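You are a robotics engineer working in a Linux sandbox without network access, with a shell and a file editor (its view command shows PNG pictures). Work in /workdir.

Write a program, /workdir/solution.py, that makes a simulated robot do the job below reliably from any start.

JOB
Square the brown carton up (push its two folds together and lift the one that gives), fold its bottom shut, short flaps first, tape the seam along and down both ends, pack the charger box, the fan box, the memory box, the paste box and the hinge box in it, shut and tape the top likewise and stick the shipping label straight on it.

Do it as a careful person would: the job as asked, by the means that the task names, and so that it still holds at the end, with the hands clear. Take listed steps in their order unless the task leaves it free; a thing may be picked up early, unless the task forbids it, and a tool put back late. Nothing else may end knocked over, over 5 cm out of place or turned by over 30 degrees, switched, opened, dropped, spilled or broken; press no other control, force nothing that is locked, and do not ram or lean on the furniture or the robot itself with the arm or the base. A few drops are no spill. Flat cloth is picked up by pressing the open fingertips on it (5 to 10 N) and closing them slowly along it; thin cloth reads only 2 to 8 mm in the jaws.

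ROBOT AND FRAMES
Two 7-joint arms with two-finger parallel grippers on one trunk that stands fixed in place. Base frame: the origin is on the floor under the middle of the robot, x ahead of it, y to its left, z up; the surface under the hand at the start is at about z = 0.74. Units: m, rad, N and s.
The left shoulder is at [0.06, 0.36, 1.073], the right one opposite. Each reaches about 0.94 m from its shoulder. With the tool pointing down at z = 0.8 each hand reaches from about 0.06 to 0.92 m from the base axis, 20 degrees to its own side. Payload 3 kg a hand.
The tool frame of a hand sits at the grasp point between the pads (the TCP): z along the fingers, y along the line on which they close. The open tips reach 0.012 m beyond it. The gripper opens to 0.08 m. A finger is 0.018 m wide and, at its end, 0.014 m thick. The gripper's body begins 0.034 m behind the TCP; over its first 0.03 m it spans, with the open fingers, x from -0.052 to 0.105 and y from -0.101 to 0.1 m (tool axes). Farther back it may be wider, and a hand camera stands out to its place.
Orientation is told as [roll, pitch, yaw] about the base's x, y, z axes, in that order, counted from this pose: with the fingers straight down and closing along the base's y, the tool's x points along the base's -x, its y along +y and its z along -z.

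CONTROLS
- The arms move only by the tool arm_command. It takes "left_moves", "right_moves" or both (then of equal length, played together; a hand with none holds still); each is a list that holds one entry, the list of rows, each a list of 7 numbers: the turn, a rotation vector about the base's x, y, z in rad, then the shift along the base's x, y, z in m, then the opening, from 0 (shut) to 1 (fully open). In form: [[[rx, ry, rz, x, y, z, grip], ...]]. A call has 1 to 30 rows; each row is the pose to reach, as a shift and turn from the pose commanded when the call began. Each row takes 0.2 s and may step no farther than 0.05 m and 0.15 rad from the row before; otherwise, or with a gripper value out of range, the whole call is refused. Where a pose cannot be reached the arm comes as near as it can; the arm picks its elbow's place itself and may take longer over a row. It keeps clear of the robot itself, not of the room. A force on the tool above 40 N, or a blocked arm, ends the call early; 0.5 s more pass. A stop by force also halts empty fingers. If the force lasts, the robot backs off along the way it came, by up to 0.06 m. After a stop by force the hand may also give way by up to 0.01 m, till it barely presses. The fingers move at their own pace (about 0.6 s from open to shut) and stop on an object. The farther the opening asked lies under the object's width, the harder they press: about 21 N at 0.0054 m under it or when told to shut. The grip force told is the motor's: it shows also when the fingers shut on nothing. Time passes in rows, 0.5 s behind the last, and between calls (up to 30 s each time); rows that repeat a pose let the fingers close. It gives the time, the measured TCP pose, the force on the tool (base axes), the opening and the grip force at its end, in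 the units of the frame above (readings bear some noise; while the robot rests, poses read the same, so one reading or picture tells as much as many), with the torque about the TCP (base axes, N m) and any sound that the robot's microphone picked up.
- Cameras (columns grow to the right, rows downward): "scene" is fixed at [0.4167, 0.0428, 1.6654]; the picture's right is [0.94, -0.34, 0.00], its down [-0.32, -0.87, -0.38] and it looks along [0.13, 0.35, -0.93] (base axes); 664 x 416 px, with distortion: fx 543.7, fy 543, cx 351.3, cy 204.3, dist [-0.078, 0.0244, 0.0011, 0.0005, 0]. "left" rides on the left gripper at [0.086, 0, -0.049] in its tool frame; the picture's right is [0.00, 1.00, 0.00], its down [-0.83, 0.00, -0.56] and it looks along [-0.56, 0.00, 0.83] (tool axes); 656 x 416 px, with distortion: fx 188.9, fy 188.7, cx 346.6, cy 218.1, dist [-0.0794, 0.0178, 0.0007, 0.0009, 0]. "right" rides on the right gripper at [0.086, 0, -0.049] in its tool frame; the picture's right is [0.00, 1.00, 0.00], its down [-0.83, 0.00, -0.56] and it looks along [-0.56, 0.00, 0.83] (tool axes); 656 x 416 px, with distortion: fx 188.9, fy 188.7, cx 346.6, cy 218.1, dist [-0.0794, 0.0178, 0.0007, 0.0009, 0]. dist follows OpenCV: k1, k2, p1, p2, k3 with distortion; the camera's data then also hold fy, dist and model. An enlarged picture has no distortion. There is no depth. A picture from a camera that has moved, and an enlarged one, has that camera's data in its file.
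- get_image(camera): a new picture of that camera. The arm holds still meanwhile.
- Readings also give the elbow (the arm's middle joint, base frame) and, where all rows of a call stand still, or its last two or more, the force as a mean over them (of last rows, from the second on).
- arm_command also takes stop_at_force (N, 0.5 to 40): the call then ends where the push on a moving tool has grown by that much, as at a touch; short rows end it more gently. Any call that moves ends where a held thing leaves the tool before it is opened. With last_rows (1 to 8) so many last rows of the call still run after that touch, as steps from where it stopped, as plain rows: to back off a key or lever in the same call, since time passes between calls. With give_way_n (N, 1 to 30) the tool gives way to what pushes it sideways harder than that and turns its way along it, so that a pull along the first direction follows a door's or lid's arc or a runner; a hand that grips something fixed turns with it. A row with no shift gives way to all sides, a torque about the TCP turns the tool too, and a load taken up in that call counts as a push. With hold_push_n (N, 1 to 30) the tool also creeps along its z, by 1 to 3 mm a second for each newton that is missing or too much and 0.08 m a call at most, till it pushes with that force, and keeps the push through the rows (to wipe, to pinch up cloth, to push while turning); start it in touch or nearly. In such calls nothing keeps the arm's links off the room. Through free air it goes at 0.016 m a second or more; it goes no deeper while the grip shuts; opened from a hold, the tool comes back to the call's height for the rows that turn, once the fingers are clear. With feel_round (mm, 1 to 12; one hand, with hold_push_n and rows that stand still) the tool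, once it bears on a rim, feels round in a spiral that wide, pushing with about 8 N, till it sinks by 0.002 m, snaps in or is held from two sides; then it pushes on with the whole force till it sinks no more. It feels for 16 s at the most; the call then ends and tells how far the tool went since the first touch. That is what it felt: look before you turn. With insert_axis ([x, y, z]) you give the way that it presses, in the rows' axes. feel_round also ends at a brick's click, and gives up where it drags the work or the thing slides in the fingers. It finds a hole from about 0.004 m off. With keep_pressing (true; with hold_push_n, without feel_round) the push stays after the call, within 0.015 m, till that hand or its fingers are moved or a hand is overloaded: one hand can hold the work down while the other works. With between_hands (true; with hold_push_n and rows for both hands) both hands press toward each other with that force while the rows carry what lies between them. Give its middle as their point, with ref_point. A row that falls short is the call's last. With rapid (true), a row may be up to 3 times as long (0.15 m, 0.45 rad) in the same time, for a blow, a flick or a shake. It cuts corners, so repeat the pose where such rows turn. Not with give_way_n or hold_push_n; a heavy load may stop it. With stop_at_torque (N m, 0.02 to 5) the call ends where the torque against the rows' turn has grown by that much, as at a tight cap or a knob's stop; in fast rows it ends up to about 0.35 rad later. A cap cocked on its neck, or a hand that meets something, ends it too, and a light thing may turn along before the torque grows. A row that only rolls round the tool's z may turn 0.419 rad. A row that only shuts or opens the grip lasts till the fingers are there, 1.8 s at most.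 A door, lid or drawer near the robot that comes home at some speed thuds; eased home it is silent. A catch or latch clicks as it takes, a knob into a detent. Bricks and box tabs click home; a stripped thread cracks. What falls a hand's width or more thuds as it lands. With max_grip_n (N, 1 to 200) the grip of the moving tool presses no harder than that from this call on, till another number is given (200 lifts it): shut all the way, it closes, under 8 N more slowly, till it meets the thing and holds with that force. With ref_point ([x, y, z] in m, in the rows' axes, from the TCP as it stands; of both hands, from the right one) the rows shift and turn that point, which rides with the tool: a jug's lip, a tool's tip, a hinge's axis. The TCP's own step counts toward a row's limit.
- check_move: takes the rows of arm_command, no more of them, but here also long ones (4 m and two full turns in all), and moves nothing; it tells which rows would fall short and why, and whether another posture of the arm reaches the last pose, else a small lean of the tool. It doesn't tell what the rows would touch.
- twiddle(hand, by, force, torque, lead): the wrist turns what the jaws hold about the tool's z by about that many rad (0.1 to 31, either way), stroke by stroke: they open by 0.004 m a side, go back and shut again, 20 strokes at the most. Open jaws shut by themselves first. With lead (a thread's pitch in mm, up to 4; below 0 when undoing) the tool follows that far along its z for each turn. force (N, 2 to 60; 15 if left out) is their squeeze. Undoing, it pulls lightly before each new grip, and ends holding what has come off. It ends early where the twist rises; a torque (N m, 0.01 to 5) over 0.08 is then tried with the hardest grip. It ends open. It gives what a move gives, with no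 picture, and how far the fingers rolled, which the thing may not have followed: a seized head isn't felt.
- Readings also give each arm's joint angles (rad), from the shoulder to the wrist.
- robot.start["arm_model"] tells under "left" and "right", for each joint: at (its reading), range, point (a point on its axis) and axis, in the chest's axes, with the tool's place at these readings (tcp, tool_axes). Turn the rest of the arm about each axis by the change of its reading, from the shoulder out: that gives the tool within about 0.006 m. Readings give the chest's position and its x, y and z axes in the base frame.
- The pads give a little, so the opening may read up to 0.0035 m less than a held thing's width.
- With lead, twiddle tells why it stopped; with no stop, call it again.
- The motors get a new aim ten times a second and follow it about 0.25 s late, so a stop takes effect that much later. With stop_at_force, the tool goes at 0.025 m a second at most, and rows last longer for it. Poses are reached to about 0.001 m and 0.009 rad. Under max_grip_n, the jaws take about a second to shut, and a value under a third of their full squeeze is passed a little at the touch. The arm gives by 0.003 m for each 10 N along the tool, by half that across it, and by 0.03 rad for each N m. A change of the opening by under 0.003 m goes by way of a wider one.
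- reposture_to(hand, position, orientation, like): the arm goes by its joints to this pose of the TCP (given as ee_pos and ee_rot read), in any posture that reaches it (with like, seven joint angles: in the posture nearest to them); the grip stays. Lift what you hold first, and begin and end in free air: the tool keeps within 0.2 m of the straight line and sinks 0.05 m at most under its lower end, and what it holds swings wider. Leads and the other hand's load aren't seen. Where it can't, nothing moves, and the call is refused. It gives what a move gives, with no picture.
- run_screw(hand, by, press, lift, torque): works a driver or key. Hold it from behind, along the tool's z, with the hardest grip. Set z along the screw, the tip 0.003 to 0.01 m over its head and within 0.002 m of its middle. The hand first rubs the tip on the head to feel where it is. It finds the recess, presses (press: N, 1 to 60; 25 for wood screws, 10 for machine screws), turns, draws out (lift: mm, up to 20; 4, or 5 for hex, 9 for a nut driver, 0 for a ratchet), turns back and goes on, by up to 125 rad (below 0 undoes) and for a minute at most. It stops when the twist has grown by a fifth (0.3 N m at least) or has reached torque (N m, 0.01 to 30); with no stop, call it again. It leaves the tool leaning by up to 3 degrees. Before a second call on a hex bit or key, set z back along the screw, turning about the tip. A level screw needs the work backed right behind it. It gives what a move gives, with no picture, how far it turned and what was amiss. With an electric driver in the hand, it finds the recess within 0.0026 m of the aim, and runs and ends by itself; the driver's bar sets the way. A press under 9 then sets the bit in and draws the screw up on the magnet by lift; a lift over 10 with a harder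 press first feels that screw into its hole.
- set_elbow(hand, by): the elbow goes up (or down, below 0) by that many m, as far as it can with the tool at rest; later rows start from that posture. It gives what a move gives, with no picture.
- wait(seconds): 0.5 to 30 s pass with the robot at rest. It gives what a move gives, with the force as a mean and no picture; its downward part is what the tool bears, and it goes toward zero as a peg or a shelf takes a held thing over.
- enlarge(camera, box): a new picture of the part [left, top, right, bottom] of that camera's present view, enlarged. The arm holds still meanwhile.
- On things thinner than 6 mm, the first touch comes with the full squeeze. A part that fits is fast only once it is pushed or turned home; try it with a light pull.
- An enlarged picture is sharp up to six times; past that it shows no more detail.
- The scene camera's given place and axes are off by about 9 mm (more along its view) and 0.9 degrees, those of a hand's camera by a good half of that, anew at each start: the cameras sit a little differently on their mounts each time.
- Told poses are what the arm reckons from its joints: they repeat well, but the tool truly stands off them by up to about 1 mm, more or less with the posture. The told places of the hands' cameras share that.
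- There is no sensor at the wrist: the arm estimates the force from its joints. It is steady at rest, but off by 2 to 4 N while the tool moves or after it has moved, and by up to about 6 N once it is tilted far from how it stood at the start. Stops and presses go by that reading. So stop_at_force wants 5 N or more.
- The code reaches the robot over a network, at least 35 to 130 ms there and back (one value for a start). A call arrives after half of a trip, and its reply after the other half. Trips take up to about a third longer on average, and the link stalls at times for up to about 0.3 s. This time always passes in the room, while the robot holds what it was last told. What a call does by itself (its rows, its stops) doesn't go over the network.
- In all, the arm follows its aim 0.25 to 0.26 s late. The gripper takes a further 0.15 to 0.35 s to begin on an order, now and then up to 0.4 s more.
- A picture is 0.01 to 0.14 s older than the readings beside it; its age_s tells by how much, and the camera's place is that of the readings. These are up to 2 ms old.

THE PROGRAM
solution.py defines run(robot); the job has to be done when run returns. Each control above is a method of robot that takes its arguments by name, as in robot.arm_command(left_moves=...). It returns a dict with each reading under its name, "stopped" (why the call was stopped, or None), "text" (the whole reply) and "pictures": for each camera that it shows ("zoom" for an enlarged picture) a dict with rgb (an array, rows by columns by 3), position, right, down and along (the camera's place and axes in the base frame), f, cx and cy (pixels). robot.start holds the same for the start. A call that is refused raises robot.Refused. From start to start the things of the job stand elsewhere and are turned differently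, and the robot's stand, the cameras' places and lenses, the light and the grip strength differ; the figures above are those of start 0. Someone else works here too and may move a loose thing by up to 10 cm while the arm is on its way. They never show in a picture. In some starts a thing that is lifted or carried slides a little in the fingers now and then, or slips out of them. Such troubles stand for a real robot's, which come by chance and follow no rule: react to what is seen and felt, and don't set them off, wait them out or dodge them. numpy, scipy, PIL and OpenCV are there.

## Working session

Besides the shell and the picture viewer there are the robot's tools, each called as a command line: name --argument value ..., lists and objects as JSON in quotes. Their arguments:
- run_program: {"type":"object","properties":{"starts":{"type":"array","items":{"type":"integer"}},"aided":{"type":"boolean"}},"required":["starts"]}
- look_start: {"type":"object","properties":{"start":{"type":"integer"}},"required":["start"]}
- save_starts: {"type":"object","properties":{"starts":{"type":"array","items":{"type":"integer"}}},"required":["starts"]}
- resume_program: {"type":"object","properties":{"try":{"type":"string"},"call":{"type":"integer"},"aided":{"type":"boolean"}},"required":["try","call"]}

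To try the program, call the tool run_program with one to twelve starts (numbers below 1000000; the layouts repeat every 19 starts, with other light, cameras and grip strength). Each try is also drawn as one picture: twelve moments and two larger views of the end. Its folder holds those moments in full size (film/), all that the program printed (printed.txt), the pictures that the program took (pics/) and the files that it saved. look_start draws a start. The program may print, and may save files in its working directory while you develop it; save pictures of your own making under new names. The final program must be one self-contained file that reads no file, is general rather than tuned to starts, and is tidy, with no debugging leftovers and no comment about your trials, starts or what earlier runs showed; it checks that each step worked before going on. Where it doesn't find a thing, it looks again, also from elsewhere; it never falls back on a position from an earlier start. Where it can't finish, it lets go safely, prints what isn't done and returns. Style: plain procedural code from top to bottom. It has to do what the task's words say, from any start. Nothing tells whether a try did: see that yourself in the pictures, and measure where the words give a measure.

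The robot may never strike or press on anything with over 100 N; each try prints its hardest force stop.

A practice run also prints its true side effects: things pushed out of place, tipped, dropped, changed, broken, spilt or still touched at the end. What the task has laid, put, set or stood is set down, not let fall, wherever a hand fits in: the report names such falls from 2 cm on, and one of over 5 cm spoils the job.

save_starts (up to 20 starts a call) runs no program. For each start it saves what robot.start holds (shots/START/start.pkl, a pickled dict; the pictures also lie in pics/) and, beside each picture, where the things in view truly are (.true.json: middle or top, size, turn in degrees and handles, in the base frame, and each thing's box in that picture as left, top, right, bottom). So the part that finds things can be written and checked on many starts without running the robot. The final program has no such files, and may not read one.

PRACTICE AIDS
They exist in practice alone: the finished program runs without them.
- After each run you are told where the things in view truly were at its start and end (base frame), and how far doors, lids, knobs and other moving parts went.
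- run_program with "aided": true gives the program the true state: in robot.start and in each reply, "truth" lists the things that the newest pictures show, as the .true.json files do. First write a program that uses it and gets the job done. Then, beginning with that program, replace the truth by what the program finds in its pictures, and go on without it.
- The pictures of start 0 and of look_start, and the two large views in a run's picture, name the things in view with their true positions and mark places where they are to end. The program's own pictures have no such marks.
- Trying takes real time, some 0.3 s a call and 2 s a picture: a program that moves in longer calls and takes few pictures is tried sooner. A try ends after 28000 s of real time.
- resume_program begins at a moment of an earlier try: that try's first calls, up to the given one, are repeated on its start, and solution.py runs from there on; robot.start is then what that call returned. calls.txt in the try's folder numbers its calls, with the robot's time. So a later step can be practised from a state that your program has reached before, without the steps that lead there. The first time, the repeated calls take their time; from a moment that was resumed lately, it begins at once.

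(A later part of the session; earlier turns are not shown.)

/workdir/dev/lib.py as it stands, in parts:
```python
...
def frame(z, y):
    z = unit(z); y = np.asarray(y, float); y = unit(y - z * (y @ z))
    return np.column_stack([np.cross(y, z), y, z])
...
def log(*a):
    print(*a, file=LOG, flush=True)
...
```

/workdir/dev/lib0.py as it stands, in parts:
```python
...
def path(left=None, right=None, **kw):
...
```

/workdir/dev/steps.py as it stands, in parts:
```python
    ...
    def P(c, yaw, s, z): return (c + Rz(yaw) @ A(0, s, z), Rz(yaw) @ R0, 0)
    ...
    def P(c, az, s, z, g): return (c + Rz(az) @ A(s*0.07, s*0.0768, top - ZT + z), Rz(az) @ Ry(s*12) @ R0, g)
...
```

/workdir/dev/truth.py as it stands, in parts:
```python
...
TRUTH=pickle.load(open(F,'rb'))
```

```bash
mkdir -p /workdir/dev/sol && cd /workdir/dev/sol && cat > 10_base.py <<'E'
"""Sets up a flat carton, tapes its bottom, packs five boxes, tapes its top and labels it.

Lengths are in metres and angles in degrees, joint angles excepted. A pose of a hand is
(position, axes, opening). A place of a thing is (x, y, yaw, ...) on the table.
"""
import itertools

import cv2
import numpy as np
from scipy.optimize import least_squares
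from scipy.spatial.transform import Rotation

X, Y, Z = np.eye(3)
SIDE = {"left": 1, "right": -1}
DOWN = np.diag([-1.0, 1.0, -1.0])       # tool axes with the fingers down, closing along y
TABLE = 0.74
TIP = 0.0122                            # from the TCP to the fingertips

# The carton: its hinges from the middle, their heights over the table, and the flaps' length.
HALF = {"short": 0.112, "long": 0.0768}
HINGE = {"bottom": {"short": 0.1635, "long": 0.167}, "top": {"short": 0.088, "long": 0.092}}
FLAP = 0.076
CARD = 0.0035
FLAT = (0.243, 0.372)
LABEL = (0.114, 0.076)
FEEDER = (0.118, 0.12, 0.075)
BOXES = {"memory": (0.08, 0.042, 0.018), "paste": (0.07, 0.026, 0.024), "charger": (0.09, 0.048, 0.03),
         "fan": (0.055, 0.055, 0.022), "hinge": (0.075, 0.034, 0.024)}
# The tape gun lying on its side, from its middle, with x toward its nose.
GUN_GRIP = np.array([-0.042, -0.017, 0.002])
GUN_ROLLER = np.array([0.1415, -0.0505, 0.0])

ROBOT = {}      # the robot's link and its newest readings
ARMS = {}       # per hand: the model of the arm
AIM = {}        # per hand: the pose last commanded
CAMERAS = {}    # per hand: the colour of the table and the error of the mount
PLACES = {}     # per thing: where it was last seen


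class Trouble(Exception):
    """A step that did not work."""


# ---------------------------------------------------------------- geometry

def vec(*values):
    return np.array(values, float)


def sin(angle):
    return np.sin(np.radians(angle))


def cos(angle):
    return np.cos(np.radians(angle))


def turn(axis, angle):
    return cv2.Rodrigues(axis * np.radians(angle))[0]


def wrap(angle, period=360):
    return (angle + period / 2) % period - period / 2


def axes(along, camera_side):
    """Tool axes with the fingers along one direction and the camera toward another."""
    y = np.cross(along, camera_side)
    y = y / np.linalg.norm(y)
    return np.column_stack([np.cross(y, along), y, along])


def at(place, points):
    """Points given in the frame of a place on the table, in the base frame."""
    return np.asarray(points, float) @ turn(Z, place[2]).T + (place[0], place[1], TABLE)


def block(middle, size, tilt=0):
    """The corners of a block, tilted about y; corners 4, 2 and 1 adjoin corner 0 along x, y and z."""
    corners = np.array(list(itertools.product((-0.5, 0.5), repeat=3))) * size
    return corners @ turn(Y, tilt).T + middle


def clearance(points, radii, blocks):
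    """The least gap between a set of balls (last axis but one) and the blocks."""
    least = np.full(points.shape[:-2], 1.0)
    for corners in blocks:
        edges = corners[[4, 2, 1]] - corners[0]
        size = np.linalg.norm(edges, axis=1)
        beyond = np.abs((points - corners.mean(0)) @ (edges.T / size)) - size / 2
        gaps = np.linalg.norm(np.maximum(beyond, 0), axis=-1) + np.minimum(beyond.max(-1), 0) - radii
        least = np.minimum(least, gaps.min(-1))
    return least


# ---------------------------------------------------------------- the things' shapes, as convex parts

def carton_parts(end, skew, *flaps):
    """Walls and upper flaps of the carton with that end up; a flap's angle is 0 upright and 90 shut."""
    parts = []
    for (kind, azimuth), angle in zip((("short", 0), ("short", 180), ("long", 90), ("long", 270)), flaps):
        width = 2 * (sum(HALF.values()) - HALF[kind])
        hinge = vec(HALF[kind], 0, HINGE[end][kind])
        wall = block(hinge * (1, 1, 0.5), (CARD, width + CARD, hinge[2]))
        flap = block(hinge + FLAP / 2 * vec(-sin(angle), 0, cos(angle)), (CARD, width - CARD, FLAP), -angle)
        parts += [part @ turn(Z, azimuth).T for part in (wall, flap)]
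    return [part + np.outer(part[:, 1], X) * sin(skew) for part in parts]


def gun_parts():
    angles = np.arange(0, 360, 20)
    roll = np.vstack([np.c_[0.036 + 0.054 * cos(angles), 0.0085 + 0.054 * sin(angles), 0 * angles + z]
                      for z in (0.004, 0.054)])
    return [block((-0.089, -0.017, 0.029), (0.128, 0.022, 0.03)), roll]


def shape(name, place):
    """The convex parts that make the outline of a thing at a place."""
    if name in HINGE:
        parts = carton_parts(name, *place[3:])
    elif name in BOXES:
        parts = [block((0, 0, place[5] / 2), place[3:])]
    elif name == "gun":
        parts = gun_parts()
    elif name == "flat":
        parts = [block((0, 0, 0.005), (*FLAT, 0.008))]
    elif name == "label":
        parts = [block((0, 0, FEEDER[2]), (*LABEL, 0.0004))]
    else:
        parts = [block((-0.034, 0, 0.133), (0.002, 0.42, 0.292), 25)]
    return [at(place, part) for part in parts]
E
cat > 20_arm.py <<'E'


# ---------------------------------------------------------------- the arms' model

def model_arm(hand, start):
    """Joint axes of an arm, and balls that cover its links: (link, middle, radius)."""
    arm = {key: np.array(value, float) for key, value in start["arm_model"][hand].items()}
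    point, tcp = arm["point"] + start["chest position"], arm["tcp"] + start["chest position"]
    axis = arm["axis"] / np.linalg.norm(arm["axis"], axis=1, keepdims=True)
    nearest = []
    for i in range(6):
        along = np.linalg.lstsq(np.c_[axis[i], -axis[i + 1]], point[i + 1] - point[i], rcond=None)[0]
        nearest.append((point[i] + along[0] * axis[i], point[i + 1] + along[1] * axis[i + 1]))
    shoulder, (elbow, forearm), wrist, flange = nearest[0][0], nearest[3], nearest[4][0], nearest[5][1]
    neck = wrist + 0.52 * (forearm - wrist)
    inward = -SIDE[hand] * axis[5]
    x, y, z = arm["tool_axes"]
    rods = [(0, shoulder - 0.3 * Z, shoulder, 0.08, 4), (3, shoulder, elbow, 0.06, 4),
            (3, elbow - 0.055 * axis[3], elbow + 0.055 * axis[3], 0.058, 3), (4, forearm, neck, 0.056, 4),
            (5, neck + 0.06 * inward, wrist + 0.09 * inward, 0.033, 5), (5, wrist, wrist + 0.08 * inward, 0.055, 3),
            (6, wrist, flange, 0.046, 3), (6, flange - 0.04 * z, flange + 0.075 * z, 0.045, 4),
            (7, tcp - 0.06 * z - 0.078 * y, tcp - 0.06 * z + 0.078 * y, 0.026, 9),
            (7, tcp - 0.085 * z - 0.075 * y, tcp - 0.085 * z + 0.075 * y, 0.028, 7),
            (7, tcp - 0.058 * z + 0.09 * x, tcp - 0.1 * z + 0.04 * x, 0.021, 3),
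            (7, tcp - 0.046 * z - 0.04 * x, tcp - 0.066 * z - 0.04 * x, 0.016, 2)]
    balls = [(link, a + k * (b - a), radius) for link, a, b, radius, n in rods for k in np.linspace(0, 1, n)]
    arm["link"], arm["middle"], arm["radius"] = (np.array(column) for column in zip(*balls))
    ARMS[hand] = dict(arm, point=point, axis=axis, tcp=tcp, shoulder=shoulder)


def link_frames(hand, joints):
    """Turn and shift of each link, for many sets of joint angles at once."""
    arm = ARMS[hand]
    turns, shifts = [np.tile(np.eye(3), (len(joints), 1, 1))], [np.zeros((len(joints), 3))]
    for axis, point, angle in zip(arm["axis"], arm["point"], (joints - arm["at"]).T[:, :, None, None]):
        cross = np.cross(np.eye(3), axis)
        turns.append(turns[-1] @ (np.eye(3) + np.sin(angle) * cross + (1 - np.cos(angle)) * (cross @ cross)))
        shifts.append(shifts[-1] + (turns[-2] - turns[-1]) @ point)
    return np.stack(turns, 1), np.stack(shifts, 1)


def arm_balls(hand, joints):
    arm = ARMS[hand]
    turns, shifts = link_frames(hand, joints)
    return np.einsum("nbij,bj->nbi", turns[:, arm["link"]], arm["middle"]) + shifts[:, arm["link"]]


def finger_balls(opening):
    """Balls that cover the fingers, in the tool's frame, and their radii."""
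    rows = [(x, side * (0.04 * opening + out), z, radius) for side in (1, -1) for x in (-0.003, 0.003)
            for out, z, radius in ((0.007, 0.005, 0.008), (0.009, -0.008, 0.01), (0.015, -0.025, 0.012))]
    return np.array(rows)[:, :3], np.array(rows)[:, 3]


def solve_joints(hand, joints, position, tool, rounds):
    """Moves each set of joint angles toward its pose by the least change; also tells how far off it ends."""
    arm = ARMS[hand]
    for done in range(rounds + 1):
        turns, shifts = link_frames(hand, joints)
        tcp = turns[:, 7] @ arm["tcp"] + shifts[:, 7]
        twist = Rotation.from_matrix(tool @ arm["tool_axes"] @ turns[:, 7].transpose(0, 2, 1)).as_rotvec()
        error = np.hstack([position - tcp, 0.3 * twist])
        if done == rounds:
            return joints, np.linalg.norm(error, axis=1)
        axis = np.einsum("nkij,kj->nki", turns[:, :7], arm["axis"])
        point = np.einsum("nkij,kj->nki", turns[:, :7], arm["point"]) + shifts[:, :7]
        effect = np.concatenate([np.cross(axis, tcp[:, None] - point), 0.3 * axis], axis=2)
        step = (effect @ np.linalg.solve(effect.transpose(0, 2, 1) @ effect + 1e-4 * np.eye(6), error[..., None]))[..., 0]
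        step /= np.maximum(1, np.abs(step).max(1, keepdims=True) / 0.3)
        joints = np.clip(joints + step, *arm["range"].T)


def joints_now(hand):
    return np.array([ROBOT[hand + "_joint angles"]], float)


def pose_now(hand):
    return vec(*ROBOT[hand + "_ee_pos"]), Rotation.from_euler("xyz", ROBOT[hand + "_ee_rot"]).as_matrix() @ DOWN
E
cat > 40_vision.py <<'E'


# ---------------------------------------------------------------- seeing

# Bounds of log(red / green), log(green / blue) and log(brightness), each less the table's.
COLOURS = {
    "table": ((-0.06, -0.065, -9), (0.075, 0.12, 9)),
    "flat": ((0.075, 0.0, -9), (0.27, 0.36, 9)),
    "bottom": ((0.075, 0.0, -9), (0.5, 0.8, 9)),
    "top": ((0.075, 0.0, -9), (0.5, 0.8, 9)),
    "gun": ((0.23, -9, -9), (9, 9, 9)),
    "label": ((-0.12, -0.22, -0.5), (0.02, -0.065, 9)),
    "leaflet": ((-0.12, -0.22, -0.7), (0.02, -0.055, 9)),
    "charger": ((-0.13, -0.23, -1.0), (0.03, -0.06, 9)),
    "memory": ((-9, -0.14, -9), (-0.12, 9, 9)),
    "fan": ((-9, -9, -9), (-0.06, -0.25, 9)),
    "hinge": ((-0.08, 0.33, -9), (0.2, 9, 9)),
    "paste": ((0.26, 0.06, -9), (0.7, 9, 9)),
}


def project(view, points, mount=None):
    """Pixels of points in a view, allowing for the error of the camera's mount."""
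    mount = CAMERAS[view["hand"]]["mount"] if mount is None else mount
    seen = ((points - view["position"]) @ view["axes"] - mount[:3]) @ turn(mount[3:], 1)
    depth = np.maximum(seen[..., 2], 1e-3)
    x, y = np.clip(seen[..., 0] / depth, -3, 3), np.clip(seen[..., 1] / depth, -3, 3)
    k1, k2, p1, p2, k3 = view["dist"]
    r = x * x + y * y
    scale = 1 + r * (k1 + r * (k2 + r * k3))
    return np.stack([view["cx"] + view["f"] * (x * scale + 2 * p1 * x * y + p2 * (r + 2 * x * x)),
                     view["cy"] + view["fy"] * (y * scale + 2 * p2 * x * y + p1 * (r + 2 * y * y))], -1)


def sample(image, pixels):
    flat = pixels.reshape(-1, pixels.shape[-2], 2).astype(np.float32)
    return cv2.remap(image, flat, None, cv2.INTER_LINEAR).reshape(pixels.shape[:-1] + image.shape[2:])


def table_grid(middle, reach, cell, height=0.0):
    steps = np.arange(-round(reach / cell), round(reach / cell) + 1) * cell
    return vec(middle[0], middle[1], TABLE + height) + steps[:, None, None] * X + steps[None, :, None] * Y


def paint(view, parts):
    """The mask of the pixels that the parts cover."""
    mask = np.zeros(view["rgb"].shape[:2], np.uint8)
    for part in parts:
        cv2.fillConvexPoly(mask, cv2.convexHull(np.round(16 * project(view, part)).astype(np.int32)), 1, shift=4)
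    return mask


def take_view(hand):
    """A picture of a hand's camera, with its colours relative to the table's and without the robot's parts."""
    view = dict(ROBOT["link"].get_image(camera=hand)["pictures"][hand], hand=hand)
    view["axes"] = np.column_stack([view["right"], view["down"], view["along"]])
    view.setdefault("dist", np.zeros(5))
    view.setdefault("fy", view["f"])
    view["rgb"] = cv2.GaussianBlur(np.asarray(view["rgb"], np.float32), (0, 0), 0.7)
    camera = CAMERAS.setdefault(hand, {"mount": np.zeros(6)})

    parts = []
    for name in SIDE:
        position, tool = pose_now(name)
        gap = ROBOT[name + "_opening"] / 2
        fingers = [block((0, side * (gap + out), z), size) for side in (1, -1) for out, z, size in
                   ((0.008, 0, (0.026, 0.026, 0.034)), (0.022, -0.026, (0.03, 0.046, 0.03)))]
        parts += [position + finger @ tool.T for finger in fingers]
        if name != hand:
            for ball, radius in zip(arm_balls(name, joints_now(name))[0], ARMS[name]["radius"]):
                if (ball - view["position"]) @ view["axes"][:, 2] > 2 * radius:
                    parts.append(block(ball, 1.8 * radius))
    view["free"] = 1 - paint(view, parts).astype(np.float32)
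    view["free"][-45:] = 0

    logs = np.log(view["rgb"] + 8)
    colour = np.dstack([logs[..., :2] - logs[..., 1:], logs.mean(2)])
    if "table" not in camera:
        camera["table"] = table_colour(view, colour)
    view["colour"] = colour - camera["table"]
    return view


def table_colour(view, colour):
    """The commonest colour on the table that is a little yellower than the room's greys."""
    def commonest(colours):
        counts, *edges = np.histogram2d(*colours[:, :2].T, bins=100, range=[(-0.5, 0.5)] * 2)
        peak = np.unravel_index(cv2.GaussianBlur(counts, (0, 0), 1.5).argmax(), counts.shape)
        middle = [edge[i] + 0.005 for edge, i in zip(edges, peak)]
        return np.median(colours[np.abs(colours[:, :2] - middle).max(1) < 0.03], axis=0)

    grey = commonest(colour[-25:].reshape(-1, 3))
    pixels = project(view, table_grid(view["position"] + 0.3 * X, 0.35, 0.005))
    colours = sample(colour, pixels)[sample(view["free"], pixels) > 0.9]
    return commonest(colours[(np.abs(colours - grey - (0.06, 0.16, 0)) < (0.07, 0.08, 9)).all(1)])


def likeness(view, name):
    """Per pixel: 1 where it has the thing's colour, -1 where not, 0 where the robot hides it."""
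    if name not in view:
        low, high = COLOURS[name]
        depth = np.minimum(view["colour"] - low, high - view["colour"]).min(2)
        view[name] = (np.clip(depth / 0.035, -1, 1) * view["free"]).astype(np.float32)
    return view[name]


def search(views, name, guess, reach, yaws):
    """The place near a guess where the thing's outline best covers its colour, and only that."""
    corners = np.vstack(shape(name, guess))
    radius = np.linalg.norm(corners[:, :2] - guess[:2], axis=1).max() + np.ptp(corners[:, 2])
    cell = 0.003 if radius < 0.1 else 0.006
    height = corners[:, 2].mean() - TABLE
    grid = table_grid(guess, reach + radius + 0.03, cell, height)
    patch = table_grid(guess, radius + 0.03, cell, height)
    scores = 0
    for view in views:
        others = [part for other in ("gun", "label", "leaflet") if other in PLACES and name in BOXES
                  for part in shape(other, PLACES[other])]
        plan = sample(np.where(paint(view, others), -1, likeness(view, name)), project(view, grid))
        pixels = project(view, patch)
        matches = []
        for yaw in yaws:
            inside = sample(paint(view, shape(name, vec(*guess[:2], yaw, *guess[3:]))), pixels)
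            rim = cv2.dilate(inside, np.ones((7, 7), np.uint8)) - inside
            stencil = inside / max(inside.sum(), 1) - rim / max(rim.sum(), 1)
            matches.append(cv2.matchTemplate(plan, stencil.astype(np.float32), cv2.TM_CCORR))
        scores = scores + np.array(matches)
    k, i, j = np.unravel_index(scores.argmax(), scores.shape)
    return vec(*grid[i + len(patch) // 2, j + len(patch) // 2, :2], yaws[k], *guess[3:])


def match_outline(view, name, parts, span):
    """Pairs points of the parts' outline with edges of the thing's colour up to span pixels away.

    Gives each point's weights on the corners, its outward normal, its edge's pixel and the edge's strength.
    """
    count, first = sum(map(len, parts)), 0
    weights, normals = [], []
    for part in parts:
        pixels = project(view, part).astype(np.float32)
        hull = cv2.convexHull(pixels, returnPoints=False)[:, 0]
        for a, b in zip(hull, np.roll(hull, -1)):
            along = pixels[b] - pixels[a]
            n = int(min(np.hypot(*along) / 3, 16))
            for share in (np.arange(n) + 0.5) / max(n, 1):
                weights.append(np.bincount([first + a, first + b], [1 - share, share], count))
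                normals.append(vec(along[1], -along[0]) / np.hypot(*along))
        first += len(part)
    weights, normals = np.reshape(weights, (-1, count)), np.reshape(normals, (-1, 2))
    if not len(weights):
        return weights, normals, normals, np.zeros(0)
    pixels = project(view, weights @ np.vstack(parts))
    offsets = np.arange(-span - 2, span + 2.1, 0.5)
    lines = pixels[:, None] + offsets[:, None] * normals[:, None]
    like, rgb = sample(likeness(view, name), lines), sample(view["rgb"], lines)
    drop = np.maximum(like[:, :-8] + like[:, 2:-6] - like[:, 6:-2] - like[:, 8:], 0) / 4
    edge = drop * np.linalg.norm(rgb[:, 5:-3] - rgb[:, 3:-5], axis=2)
    offsets = offsets[4:-4]
    best = offsets[(drop * (1 - 0.3 * np.abs(offsets) / span)).argmax(1)]
    edge = edge ** 2 * (np.abs(offsets - best[:, None]) <= 2) + 1e-9
    found = pixels + normals * (edge @ offsets / edge.sum(1))[:, None]
    outer = sample(paint(view, parts), pixels + 2.5 * normals) == 0
    keep = outer & (sample(view["free"], lines).min(1) > 0.9)
    return weights[keep], normals[keep], found[keep], drop.max(1)[keep]


def fit(views, guesses, calibrate=False, outline=shape):
    """Fits the things' outlines to the views, with the cameras' mounts if asked.

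    Gives, per thing, its place and the share of its outline that lies on an edge of its colour.
    """
    state = dict(guesses, **{hand: camera["mount"] for hand, camera in CAMERAS.items()})
    spread = {name: vec(0.03, 0.03, 15, *((3, 8, 8, 8, 8) if name in HINGE else 0 * place[3:]))
              for name, place in guesses.items()}
    spread.update({hand: calibrate * vec(0.005, 0.005, 0.005, 0.5, 0.5, 0.5) for hand in CAMERAS})
    start, scale = np.concatenate(list(state.values())), np.concatenate([spread[key] for key in state])
    cuts = np.cumsum([len(value) for value in state.values()])[:-1]

    def unpack(change):
        values = start.copy()
        values[scale > 0] += change * scale[scale > 0]
        return dict(zip(state, np.split(values, cuts)))

    def misses(change):
        now = unpack(change)
        corners = {name: np.vstack(outline(name, now[name])) for name in guesses}
        return [np.sum((project(view, weights @ corners[name], now[view["hand"]]) - found) * normals, axis=1)
                for view, name, weights, normals, found, _ in pairs]

    change = np.zeros(np.count_nonzero(scale))
    for span in (12, 8, 4, 3):
        now = unpack(change)
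        pairs = [(view, name, *match_outline(view, name, outline(name, now[name]), span))
                 for view in views for name in guesses]
        strong = np.concatenate([pair[-1] for pair in pairs]) > 0.3
        change = least_squares(lambda c: np.r_[np.concatenate(misses(c))[strong], c], change,
                               loss="cauchy", f_scale=span / 4, diff_step=1e-4, max_nfev=8).x
    hits = strong & (np.abs(np.concatenate(misses(change))) < 2)
    owner = np.concatenate([[pair[1]] * len(pair[-1]) for pair in pairs])
    now = unpack(change)
    for hand, camera in CAMERAS.items():
        camera["mount"] = now[hand]
    return {name: (now[name], hits[owner == name].sum() / max(np.sum(owner == name), 20)) for name in guesses}
E
cat > /workdir/dev/vtest.py <<'E'
import sys,pickle,time,glob; sys.path.insert(0,'/workdir/dev')
import numpy as np, kin
from truth import TRUTH
from multiprocessing import Pool
np.set_printoptions(precision=1,suppress=True,linewidth=220)
def load():
    G={}; exec(''.join(open('/workdir/dev/sol/'+f).read() for f in ('10_base.py','20_arm.py','40_vision.py')),G); G['cv2'].setNumThreads(1); return type('M',(),{k:staticmethod(v) if callable(v) else v for k,v in G.items() if k[0]!='_'})
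def views(M,s):
    st=pickle.load(open('/workdir/shots/%d/start.pkl'%s,'rb')); V=pickle.load(open('/workdir/runs/024_start%d/survey.pkl'%s,'rb'))[:8]; out=[]
    for h in M.SIDE: M.model_arm(h,st)
    for i,v in enumerate(V):
        for w in V[i//2*2:i//2*2+2]:
            h=w['hand']; p,R=w['pose'][:2]; M.ROBOT.update({h+'_ee_pos':p,h+'_ee_rot':M.Rotation.from_matrix(R@M.DOWN).as_euler('xyz'),h+'_opening':.08,h+'_joint angles':kin.ik(h,p,R,[0,0,0,2.3,0,.8,-1.],bias=0)[0]})
        M.ROBOT['link']=type('L',(),{'get_image':staticmethod(lambda camera:{'pictures':{camera:v}})}); out.append(M.take_view(v['hand']))
    return out
def draw(M,v,things,k=2):
    cv2=M.cv2; im=cv2.resize(np.clip(v['rgb'],0,255).astype(np.uint8)[:,:,::-1],None,fx=k,fy=k,interpolation=cv2.INTER_CUBIC); im[cv2.resize(v['free'],None,fx=k,fy=k)<.5,1]//=2
    for n,p in things.items():
        for part in M.shape(n,p):
            h=cv2.convexHull(M.project(v,part).astype(np.float32),returnPoints=False)[:,0]; P=np.vstack([np.linspace(part[a],part[b],6) for a,b in zip(h,np.roll(h,-1))])
            cv2.polylines(im,[np.round(((M.project(v,P)+.5)*k-.5)*16).astype(np.int32)],True,(255,255,0),1,cv2.LINE_AA,4)
    return im
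def one(s):
    M=load(); V=views(M,s); T=TRUTH[s]; t=time.time(); mid=(T['gun'][0]+.05,T['gun'][1]+.3)
    for n in ('gun','label','leaflet','flat',*M.BOXES):
        yaws=np.arange(0,180,10) if n in M.BOXES else np.arange(-40,41,5)
        M.PLACES[n]=M.search(V[:4],n,M.vec(mid[0]+(.3 if n=='leaflet' else 0),mid[1],0,*M.BOXES.get(n,())),.15 if n=='leaflet' else .38,yaws)
    t1=time.time(); o='%d '%s
    R=M.fit(V,{n:M.PLACES[n] for n in ('label',*M.BOXES)},True)
    for n in ('gun','flat','leaflet'): R.update(M.fit(V,{n:M.PLACES[n]}))
    for n,(p,q) in R.items():
        o+=' %s %s q%d'%(n[:3],'%.0f,%.0f,%.0f'%(*(p[:2]-T[n][:2])*1000,M.wrap(p[2]-T[n][2],90 if n=='fan' else 180)) if n in T else '(%.3f,%.3f,%.0f)'%(p[0]-T['gun'][0]+.552,p[1]-T['gun'][1]-.161,p[2]),q*100)
    if s==int(sys.argv[1]): M.cv2.imwrite('/workdir/v/b.png',draw(M,V[int(sys.argv[2])],{n:r[0] for n,r in R.items()}))
    return o+' | %.0f+%.0fs'%(t1-t,time.time()-t1)
if __name__=='__main__':
    with Pool(4) as P: print('\n'.join(P.map(one,range(12))))
E
cd /workdir; nproc; export OMP_NUM_THREADS=1; time python3 dev/vtest.py 0 0
```

```text
2
0  lab -2,-0,0 q69 mem -0,1,-0 q97 pas -101,-407,53 q27 cha -369,-450,28 q34 fan 134,-252,-11 q0 hin -1,1,-0 q86 gun 1,1,1 q87 fla -2,-1,-0 q87 lea (0.781,0.207,38) q12 | 3+8s
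1  lab 1,0,0 q89 mem 1,-0,0 q97 pas 1,-1,1 q90 cha 1,-0,1 q93 fan 2,-0,0 q94 hin 1,-1,0 q83 gun 1,0,1 q87 fla 0,0,-0 q90 lea 2,-2,-0 q82 | 4+8s
2  lab 2,-0,-0 q62 mem 2,1,1 q86 pas 2,1,0 q74 cha -397,-101,90 q23 fan 35,-158,-1 q0 hin 2,1,1 q60 gun 4,1,1 q87 fla 1,-0,-1 q85 lea (0.901,0.084,38) q21 | 4+7s
3  lab -2,-1,0 q86 mem -0,1,1 q98 pas -1,1,-0 q85 cha -2,0,0 q82 fan -1,1,0 q94 hin 24,-25,-75 q25 gun 2,2,1 q86 fla -1,1,-0 q87 lea (0.893,0.090,27) q11 | 4+8s
4  lab -1,-1,1 q86 mem -188,-47,-32 q0 pas 0,1,-0 q81 cha -2,0,0 q76 fan -0,0,-0 q92 hin -1,1,-0 q92 gun 3,1,1 q87 fla 1,0,0 q86 lea (0.764,0.137,-42) q6 | 3+8s
5  lab 2,-0,-1 q70 mem 1,-1,0 q92 pas 1,-1,0 q87 cha 1,-1,-1 q78 fan 2,-1,0 q84 hin 1,-0,-0 q81 gun 3,0,0 q84 fla 0,-1,-0 q82 lea 2,-2,0 q72 | 3+7s
6  lab -1,-1,1 q42 mem -149,-52,66 q0 pas -87,-285,51 q17 cha -0,2,1 q67 fan -16,172,13 q0 hin 0,1,1 q66 gun 2,1,1 q82 fla 0,-1,-0 q78 lea (0.774,0.197,-29) q5 | 3+8s
7  lab 0,-0,0 q60 mem -1,-0,0 q86 pas -1,-1,0 q66 cha -1,-1,-0 q82 fan -228,-139,2 q0 hin -1,-0,0 q73 gun -0,2,1 q89 fla -1,-1,-0 q87 lea (0.761,0.149,-45) q6 | 3+8s
8  lab -1,-2,1 q75 mem -188,-25,-55 q0 pas 0,0,2 q83 cha 0,-1,1 q91 fan -200,-113,25 q0 hin 1,1,1 q85 gun 3,0,1 q83 fla 1,-1,0 q85 lea (0.777,0.109,-51) q8 | 3+8s
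9  lab -1,0,1 q69 mem -136,-7,-29 q0 pas 1,1,-0 q76 cha -1,2,0 q54 fan -159,-102,7 q0 hin -0,2,-0 q79 gun 2,1,1 q87 fla -1,1,-0 q89 lea -122,-6,-38 q12 | 3+7s
10  lab -1,-2,0 q74 mem -196,-47,-42 q0 pas 48,-323,2 q17 cha -1,-1,1 q95 fan -1,-0,-1 q87 hin 0,2,1 q83 gun 3,2,1 q93 fla 0,-2,0 q85 lea (0.762,0.173,-41) q9 | 3+7s
11  lab -1,-1,1 q71 mem -216,-106,89 q0 pas -7,-207,-76 q29 cha -2,2,0 q75 fan -0,2,1 q94 hin 1,1,-0 q80 gun 3,1,1 q90 fla -0,-0,0 q89 lea (0.742,0.097,-42) q6 | 3+7s
real	0m36.819s
user	1m7.491s
sys	0m3.751s
```

View /workdir/v/b.png

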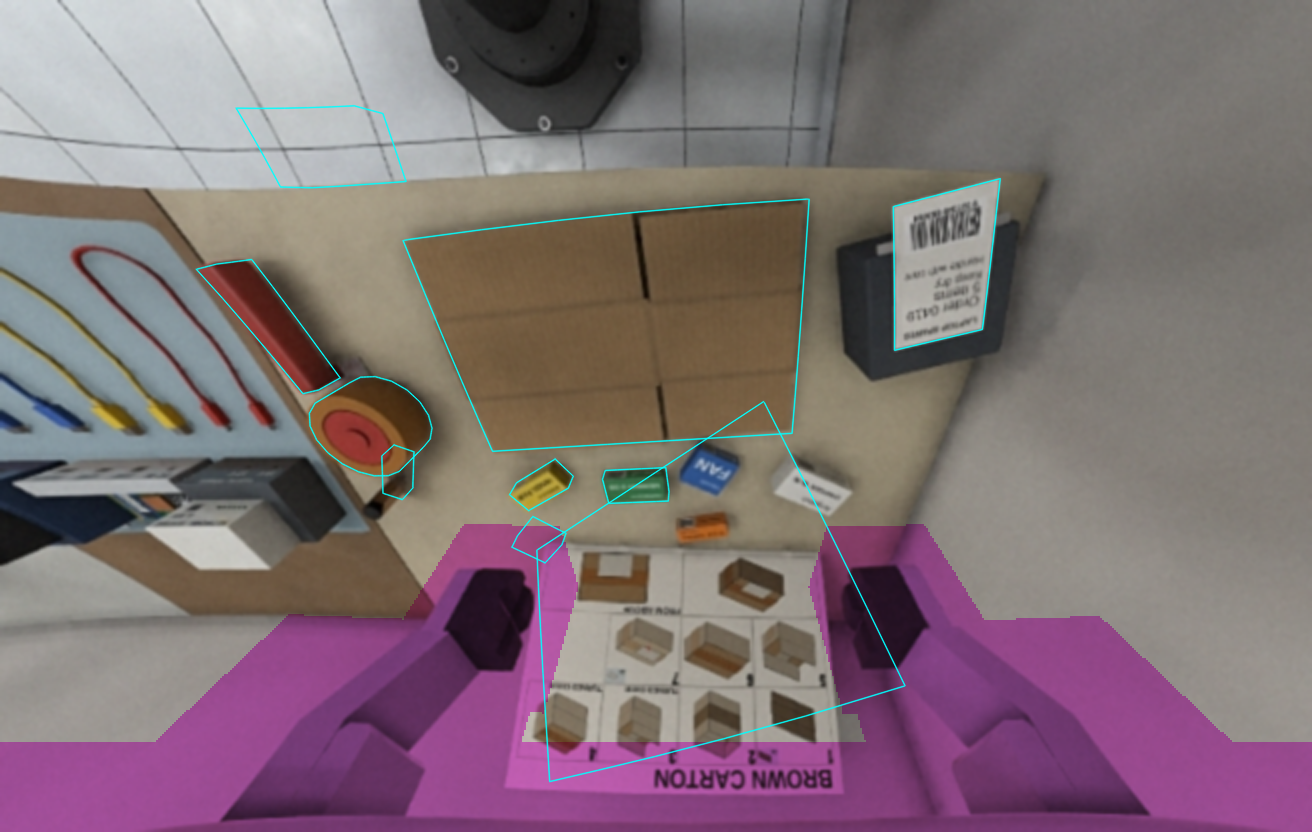

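```bash
cd /workdir && python3 - <<'E'
import re
s=open('dev/sol/10_base.py').read()
s=s.replace('''    else:
        parts = [block((-0.034, 0, 0.133), (0.002, 0.42, 0.292), 25)]
''','''    elif name == "leaflet":
        parts = [leaflet_part(0.05)]
    else:
        parts = [block((0, 0, -0.001), (*TABLE_SIZE, 0.002))]
''').replace('''def shape(name, place):''','''def leaflet_part(height):
    """The leaflet from its foot up to a height along its leaning sheet."""
    return block(height / 2 * vec(sin(25), 0, cos(25)), (0.002, LEAFLET[0], height), 25)


def shape(name, place):''').replace("TABLE = 0.74\n","TABLE = 0.74\nTABLE_SIZE = (0.7, 0.8)\n").replace("FEEDER = ","LEAFLET = (0.42, 0.3)\nFEEDER = ")
open('dev/sol/10_base.py','w').write(s)
s=open('dev/sol/40_vision.py').read()
s=s.replace("((0.008, 0, (0.026, 0.026, 0.034)), (0.022, -0.026, (0.03, 0.046, 0.03)))","((0.007, 0.001, (0.023, 0.02, 0.028)), (0.02, -0.026, (0.024, 0.03, 0.026)))")
s=s.replace('''        others = [part for other in ("gun", "label", "leaflet") if other in PLACES and name in BOXES
                  for part in shape(other, PLACES[other])]
        plan = sample(np.where(paint(view, others), -1, likeness(view, name)), project(view, grid))
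''','''        plan = sample(np.where(paint(view, lookalikes(name)), -1, likeness(view, name)), project(view, grid))
''').replace('''    k, i, j = np.unravel_index(scores.argmax(), scores.shape)
    return vec(*grid[i + len(patch) // 2, j + len(patch) // 2, :2], yaws[k], *guess[3:])
''','''    spots = grid[len(patch) // 2:-(len(patch) // 2), len(patch) // 2:-(len(patch) // 2), :2]
    if name != "table":
        scores[:, (np.abs(spots - PLACES["table"][:2]) > vec(*TABLE_SIZE) / 2).any(2)] = -np.inf
    k, i, j = np.unravel_index(scores.argmax(), scores.shape)
    return vec(*spots[i, j], yaws[k], *guess[3:])
''').replace('''def search(views''','''def lookalikes(name):
    """The parts of other things that have a box's colour."""
    if name not in BOXES:
        return []
    return [*shape("gun", PLACES["gun"]), *shape("label", PLACES["label"]),
            at(PLACES["leaflet"], leaflet_part(LEAFLET[1]))]


def search(views''')
open('dev/sol/40_vision.py','w').write(s)
s=open('dev/vtest.py').read()
a=s.index("    M=load(); V=views"); b=s.index("    t1=time.time()")
s=s[:a]+'''    M=load(); V=views(M,s); T=TRUTH[s]; t=time.time(); vec=M.vec; P=M.PLACES
    P['table']=M.search(V[:4],'table',vec(.7,.15,0),.2,[0]); P['table']=M.fit(V[:4],{'table':P['table']})['table'][0]; tb=P['table']
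    P['leaflet']=M.search(V,'leaflet',tb+vec(.1,0,0),.12,np.arange(-12,13,3))
    for n in ('gun','label','flat',*M.BOXES):
        yaws=np.arange(0,180,10) if n in M.BOXES else np.arange(-40,41,5)
        P[n]=M.search(V[:4],n,vec(tb[0]-.05,tb[1],0,*M.BOXES.get(n,())),.4,yaws)
'''+s[b:]
s=s.replace("('gun','flat','leaflet')","('gun','flat','leaflet','table')").replace("Pool(4)","Pool(2)")
open('dev/vtest.py','w').write(s)
E
export OMP_NUM_THREADS=1; time python3 dev/vtest.py 6 4
```

```text
0  lab -2,2,-0 q71 mem 0,1,-0 q98 pas 0,-0,-1 q82 cha -0,1,-0 q81 fan -0,0,-0 q97 hin -1,-0,-1 q87 gun 1,1,0 q81 fla -2,-1,-0 q90 lea (0.827,0.215,-4) q74 tab (0.697,0.141,-0) q70 | 2+3s
1  lab 1,0,0 q89 mem 1,-0,0 q98 pas 1,-1,1 q91 cha 1,-0,1 q93 fan 2,-0,0 q94 hin 1,-1,-0 q83 gun 1,0,1 q87 fla 0,0,-0 q90 lea -93,-1,-0 q69 tab (0.699,0.139,-0) q76 | 1+3s
2  lab 1,1,-0 q61 mem 2,2,1 q85 pas 3,1,0 q75 cha 1,3,1 q56 fan 2,1,0 q79 hin 2,1,1 q60 gun 3,1,1 q89 fla 1,-0,-0 q85 lea (0.829,0.218,0) q63 tab (0.701,0.140,0) q72 | 2+3s
3  lab -2,-0,0 q86 mem -0,0,1 q98 pas -1,1,-0 q85 cha -1,0,-0 q83 fan -1,1,0 q94 hin 2,-0,4 q72 gun 1,2,1 q86 fla -1,1,0 q87 lea (0.804,0.251,-4) q71 tab (0.698,0.144,0) q82 | 1+3s
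4  lab -1,-1,0 q88 mem 1,0,1 q97 pas 1,0,-0 q83 cha -1,0,0 q75 fan 0,0,1 q94 hin -0,0,-0 q92 gun 3,1,1 q87 fla 1,0,0 q86 lea (0.803,0.141,0) q77 tab (0.699,0.142,0) q83 | 1+3s
5  lab 325,-122,-9 q19 mem 1,-1,0 q92 pas 2,-1,0 q86 cha 2,-0,-1 q75 fan 2,-1,1 q82 hin 1,-0,-0 q81 gun 6,0,0 q68 fla 134,25,-3 q25 lea 31,-1,3 q22 tab (0.953,0.146,1) q37 | 2+4s
6  lab -1,0,0 q42 mem 1,1,1 q85 pas 1,1,-2 q71 cha -0,2,1 q63 fan 0,1,1 q66 hin 0,1,0 q71 gun 2,1,1 q89 fla 0,-1,-0 q81 lea (0.820,0.147,3) q65 tab (0.700,0.141,0) q66 | 1+3s
7  lab 0,0,0 q58 mem -1,-0,0 q88 pas -1,-1,0 q72 cha -1,-1,-0 q80 fan -1,-2,-1 q82 hin -1,-0,0 q78 gun -0,2,1 q89 fla -1,-2,-0 q88 lea (0.821,0.186,-3) q61 tab (0.698,0.143,-0) q76 | 2+3s
8  lab -2,-1,1 q76 mem 1,0,1 q96 pas 1,-0,1 q82 cha 1,-1,1 q91 fan 1,-0,1 q91 hin 2,1,1 q85 gun 3,-0,1 q87 fla 1,-1,-0 q87 lea (0.814,0.032,6) q69 tab (0.699,0.140,0) q70 | 1+3s
9  lab -0,-0,0 q66 mem -0,1,1 q92 pas 1,0,-0 q77 cha -0,2,0 q53 fan -0,1,0 q80 hin -0,2,-0 q78 gun 2,1,1 q87 fla -0,1,-0 q90 lea -93,2,0 q67 tab (0.698,0.141,0) q75 | 1+3s
10  lab -1,-2,0 q73 mem -0,0,0 q93 pas -0,-0,-0 q87 cha -1,-0,1 q96 fan -1,-0,0 q92 hin 1,2,1 q83 gun 3,1,1 q92 fla 0,-2,0 q85 lea (0.836,0.177,1) q66 tab (0.700,0.143,0) q73 | 1+3s
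11  lab -0,-1,1 q72 mem 2,0,1 q95 pas 0,1,1 q77 cha -1,2,0 q79 fan 0,1,1 q94 hin 1,1,-1 q79 gun 2,1,1 q90 fla -0,-0,0 q91 lea (0.771,0.138,1) q66 tab (0.698,0.141,0) q62 | 1+3s
real	0m31.157s
user	0m55.163s
sys	0m3.035s
```

```bash
cd /workdir && sed -n '/^def run/,/^_run/p' runs/010_start13/solution.py | head -9 | cut -c1-260; sed 's/ q \[[^]]*\]//' runs/010_start13/log.txt | cut -c1-135 | sed -n '9,50p' | grep -v "peek\|inside"; sed -n '/^def run/,/^_run/p' runs/012_start13/solution.py | head -9 | cut -c1-260
```

```text
def run(robot):
    init(robot)
    c, yaw = flat_truth(); c2 = A(0.44,0.11,ZT)
    drag(c, yaw, c2); pic('scene')
    c2[:2] = A(*TR['C inside']['top'][:2])+[0.04,-0.075]
    square(c2, A(0.46,0.08), 130)
#5 t9 l p [0.4401 0.2502 0.8756] err [ 0.1  0.2 -1.4] 0.4 F [1.0, -1.1, -1.3] o 0.0 
#5 t9 r p [ 0.4403 -0.0005  0.8793] err [ 0.3 -0.5 -0.7] 0.1 F [0.1, 1.4, -1.6] o 0.0 
  pic#6 bbf=0.0 bw=178.0 lbf=0.0 ltf=0.0 lw=2.0 rbf=0.0 rtf=-0.0 rw=2.0
      C [0.443, 0.183, 0.742] yaw -87.0 tilt 0 [0.74, 0.743]
#7 t12 l p [0.417  0.308  0.8704] err [ 0.  -0.6 -0.4] 0.2 F [0.3, -0.7, -0.5] o 0.004 
#7 t12 r p [ 0.417  -0.0959  0.8705] err [ 0.  -0.9  0. ] 0.4 F [-0.2, 1.3, -0.2] o 0.004 
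#8 t14 l p [0.4174 0.3086 0.7609] err [ 0.4 -0.   0.1] 0.1 F [0.3, -0.6, 0.1] o 0.004 
#8 t14 r p [ 0.417  -0.0945  0.7606] err [0.  0.5 0.1] 0.3 F [-1.5, 0.2, 0.9] o 0.004 
#9 t15 l p [0.417  0.3087 0.7544] err [0.  0.1 3.1] 0.1 F [1.1, 0.9, -0.2] o 0.004 stopped in row 4 (right hand): the force on the tool
#9 t15 r p [ 0.4175 -0.0952  0.7535] err [ 0.5 -0.2  2. ] 0.3 F [0.8, 0.0, 0.2] o 0.004 stopped in row 4 (right hand): the force on the
zl 0.7440540458017142 zr 0.7486863404131875
#10 t16 l p [0.4171 0.3087 0.7543] err [ 0.1  0.1 -0.6] 0.1 F [1.2, 0.6, -0.3] o 0.004 
#10 t16 r p [ 0.4168 -0.095   0.7588] err [-0.2 -0.  -0.3] 0.3 F [1.2, 1.9, -1.1] o 0.004 
#11 t17 l p [0.417  0.3026 0.7547] err [ 0.   4.  -0.2] 0.6 F [1.3, 12.6, -1.3] o 0.0042 
#11 t17 r p [ 0.4172 -0.0891  0.7582] err [ 0.2 -4.1 -0.9] 0.2 F [1.2, -11.3, -0.1] o 0.004 
#12 t20 r p [ 0.417  -0.0759  0.8155] err [ 0.  -3.9  0.6] 0.2 F [-0.3, -9.9, 2.6] o 0.0042 
#13 t23 l p [0.4171 0.2452 0.8606] err [ 0.1 -0.1 -0.8] 0.2 F [-0.1, 3.3, -2.3] o 0.004 
#13 t23 r p [ 0.4167 -0.1253  0.9158] err [-0.3 -0.  -0.4] 0.4 F [1.5, -2.1, -0.6] o 0.004 
      C [0.436, 0.124, 0.835] yaw -90.0 tilt 13 [0.81, 0.859] 
#16 t28 l p [0.4343 0.2104 0.9499] err [ 0.3  0.1 -0.6] 0.1 F [1.6, 0.3, 1.0] o 0.004 
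#16 t28 r p [ 0.434  -0.1107  0.9253] err [ 0.  -0.4  0.2] 0.2 F [0.8, -0.9, 0.4] o 0.004 
      C [0.448, 0.107, 0.884] yaw -94.0 tilt 38 [0.809, 0.958] 
#18 t34 l p [0.4696 0.2161 0.9654] err [ 0.   0.5 -0.6] 0.3 F [0.6, -0.2, -0.9] o 0.004 
#18 t34 r p [ 0.4449 -0.0956  0.9663] err [-0.1 -0.   0.3] 0.3 F [0.5, -2.3, -1.0] o 0.004 
      C [0.402, 0.115, 0.949] yaw -128.0 tilt 99 [0.899, 1.0] 
#20 t38 l p [0.4742 0.1778 0.892 ] err [-0.1  0.5 -1. ] 0.2 F [-0.4, 0.7, 0.8] o 0.004 
#20 t38 r p [ 0.4393 -0.0173  0.8989] err [0.1 0.  5.9] 0.7 F [-2.1, -5.9, 14.5] o 0.0056 
      C [0.384, 0.101, 0.871] yaw -146.0 tilt 95 [0.825, 0.917] 
#22 t41 l p [0.4787 0.1958 0.8889] err [ 0.6  0.3 -0.1] 0.2 F [0.8, -0.3, 0.1] o 0.0042 
#22 t41 r p [ 0.4349 -0.0354  0.8885] err [-0.4  0.1 -0.5] 0.2 F [1.7, -0.4, -0.6] o 0.004 
      C [0.39, 0.116, 0.867] yaw -144.0 tilt 92 [0.821, 0.913] 
def run(robot):
    init(robot, (0.05, 0.05), 25)
    move(left=rel('left', (0.03, -0.003, 0)), right=rel('right', (0, -0.03, 0)))
    up = lambda h: (CMD[h][0] + 0.2*Z, Ry(-60) @ CMD[h][1])
    move(left=up('left'), right=up('right'))
    move(left=(A(0.48, 0.2, 1.06), Rz(30) @ R0, .5), right=(A(0.45, -0.06, 1.06), Rz(30) @ R0, .5))
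    c, az = stand_truth(A(0.46, 0.08, ZT), 44); c2 = A(0.49, 0.06, ZT)
    recentre(c, az, c2, 0.983)
    c, az = stand_truth(c2, 0); assert abs(az) < 4
```

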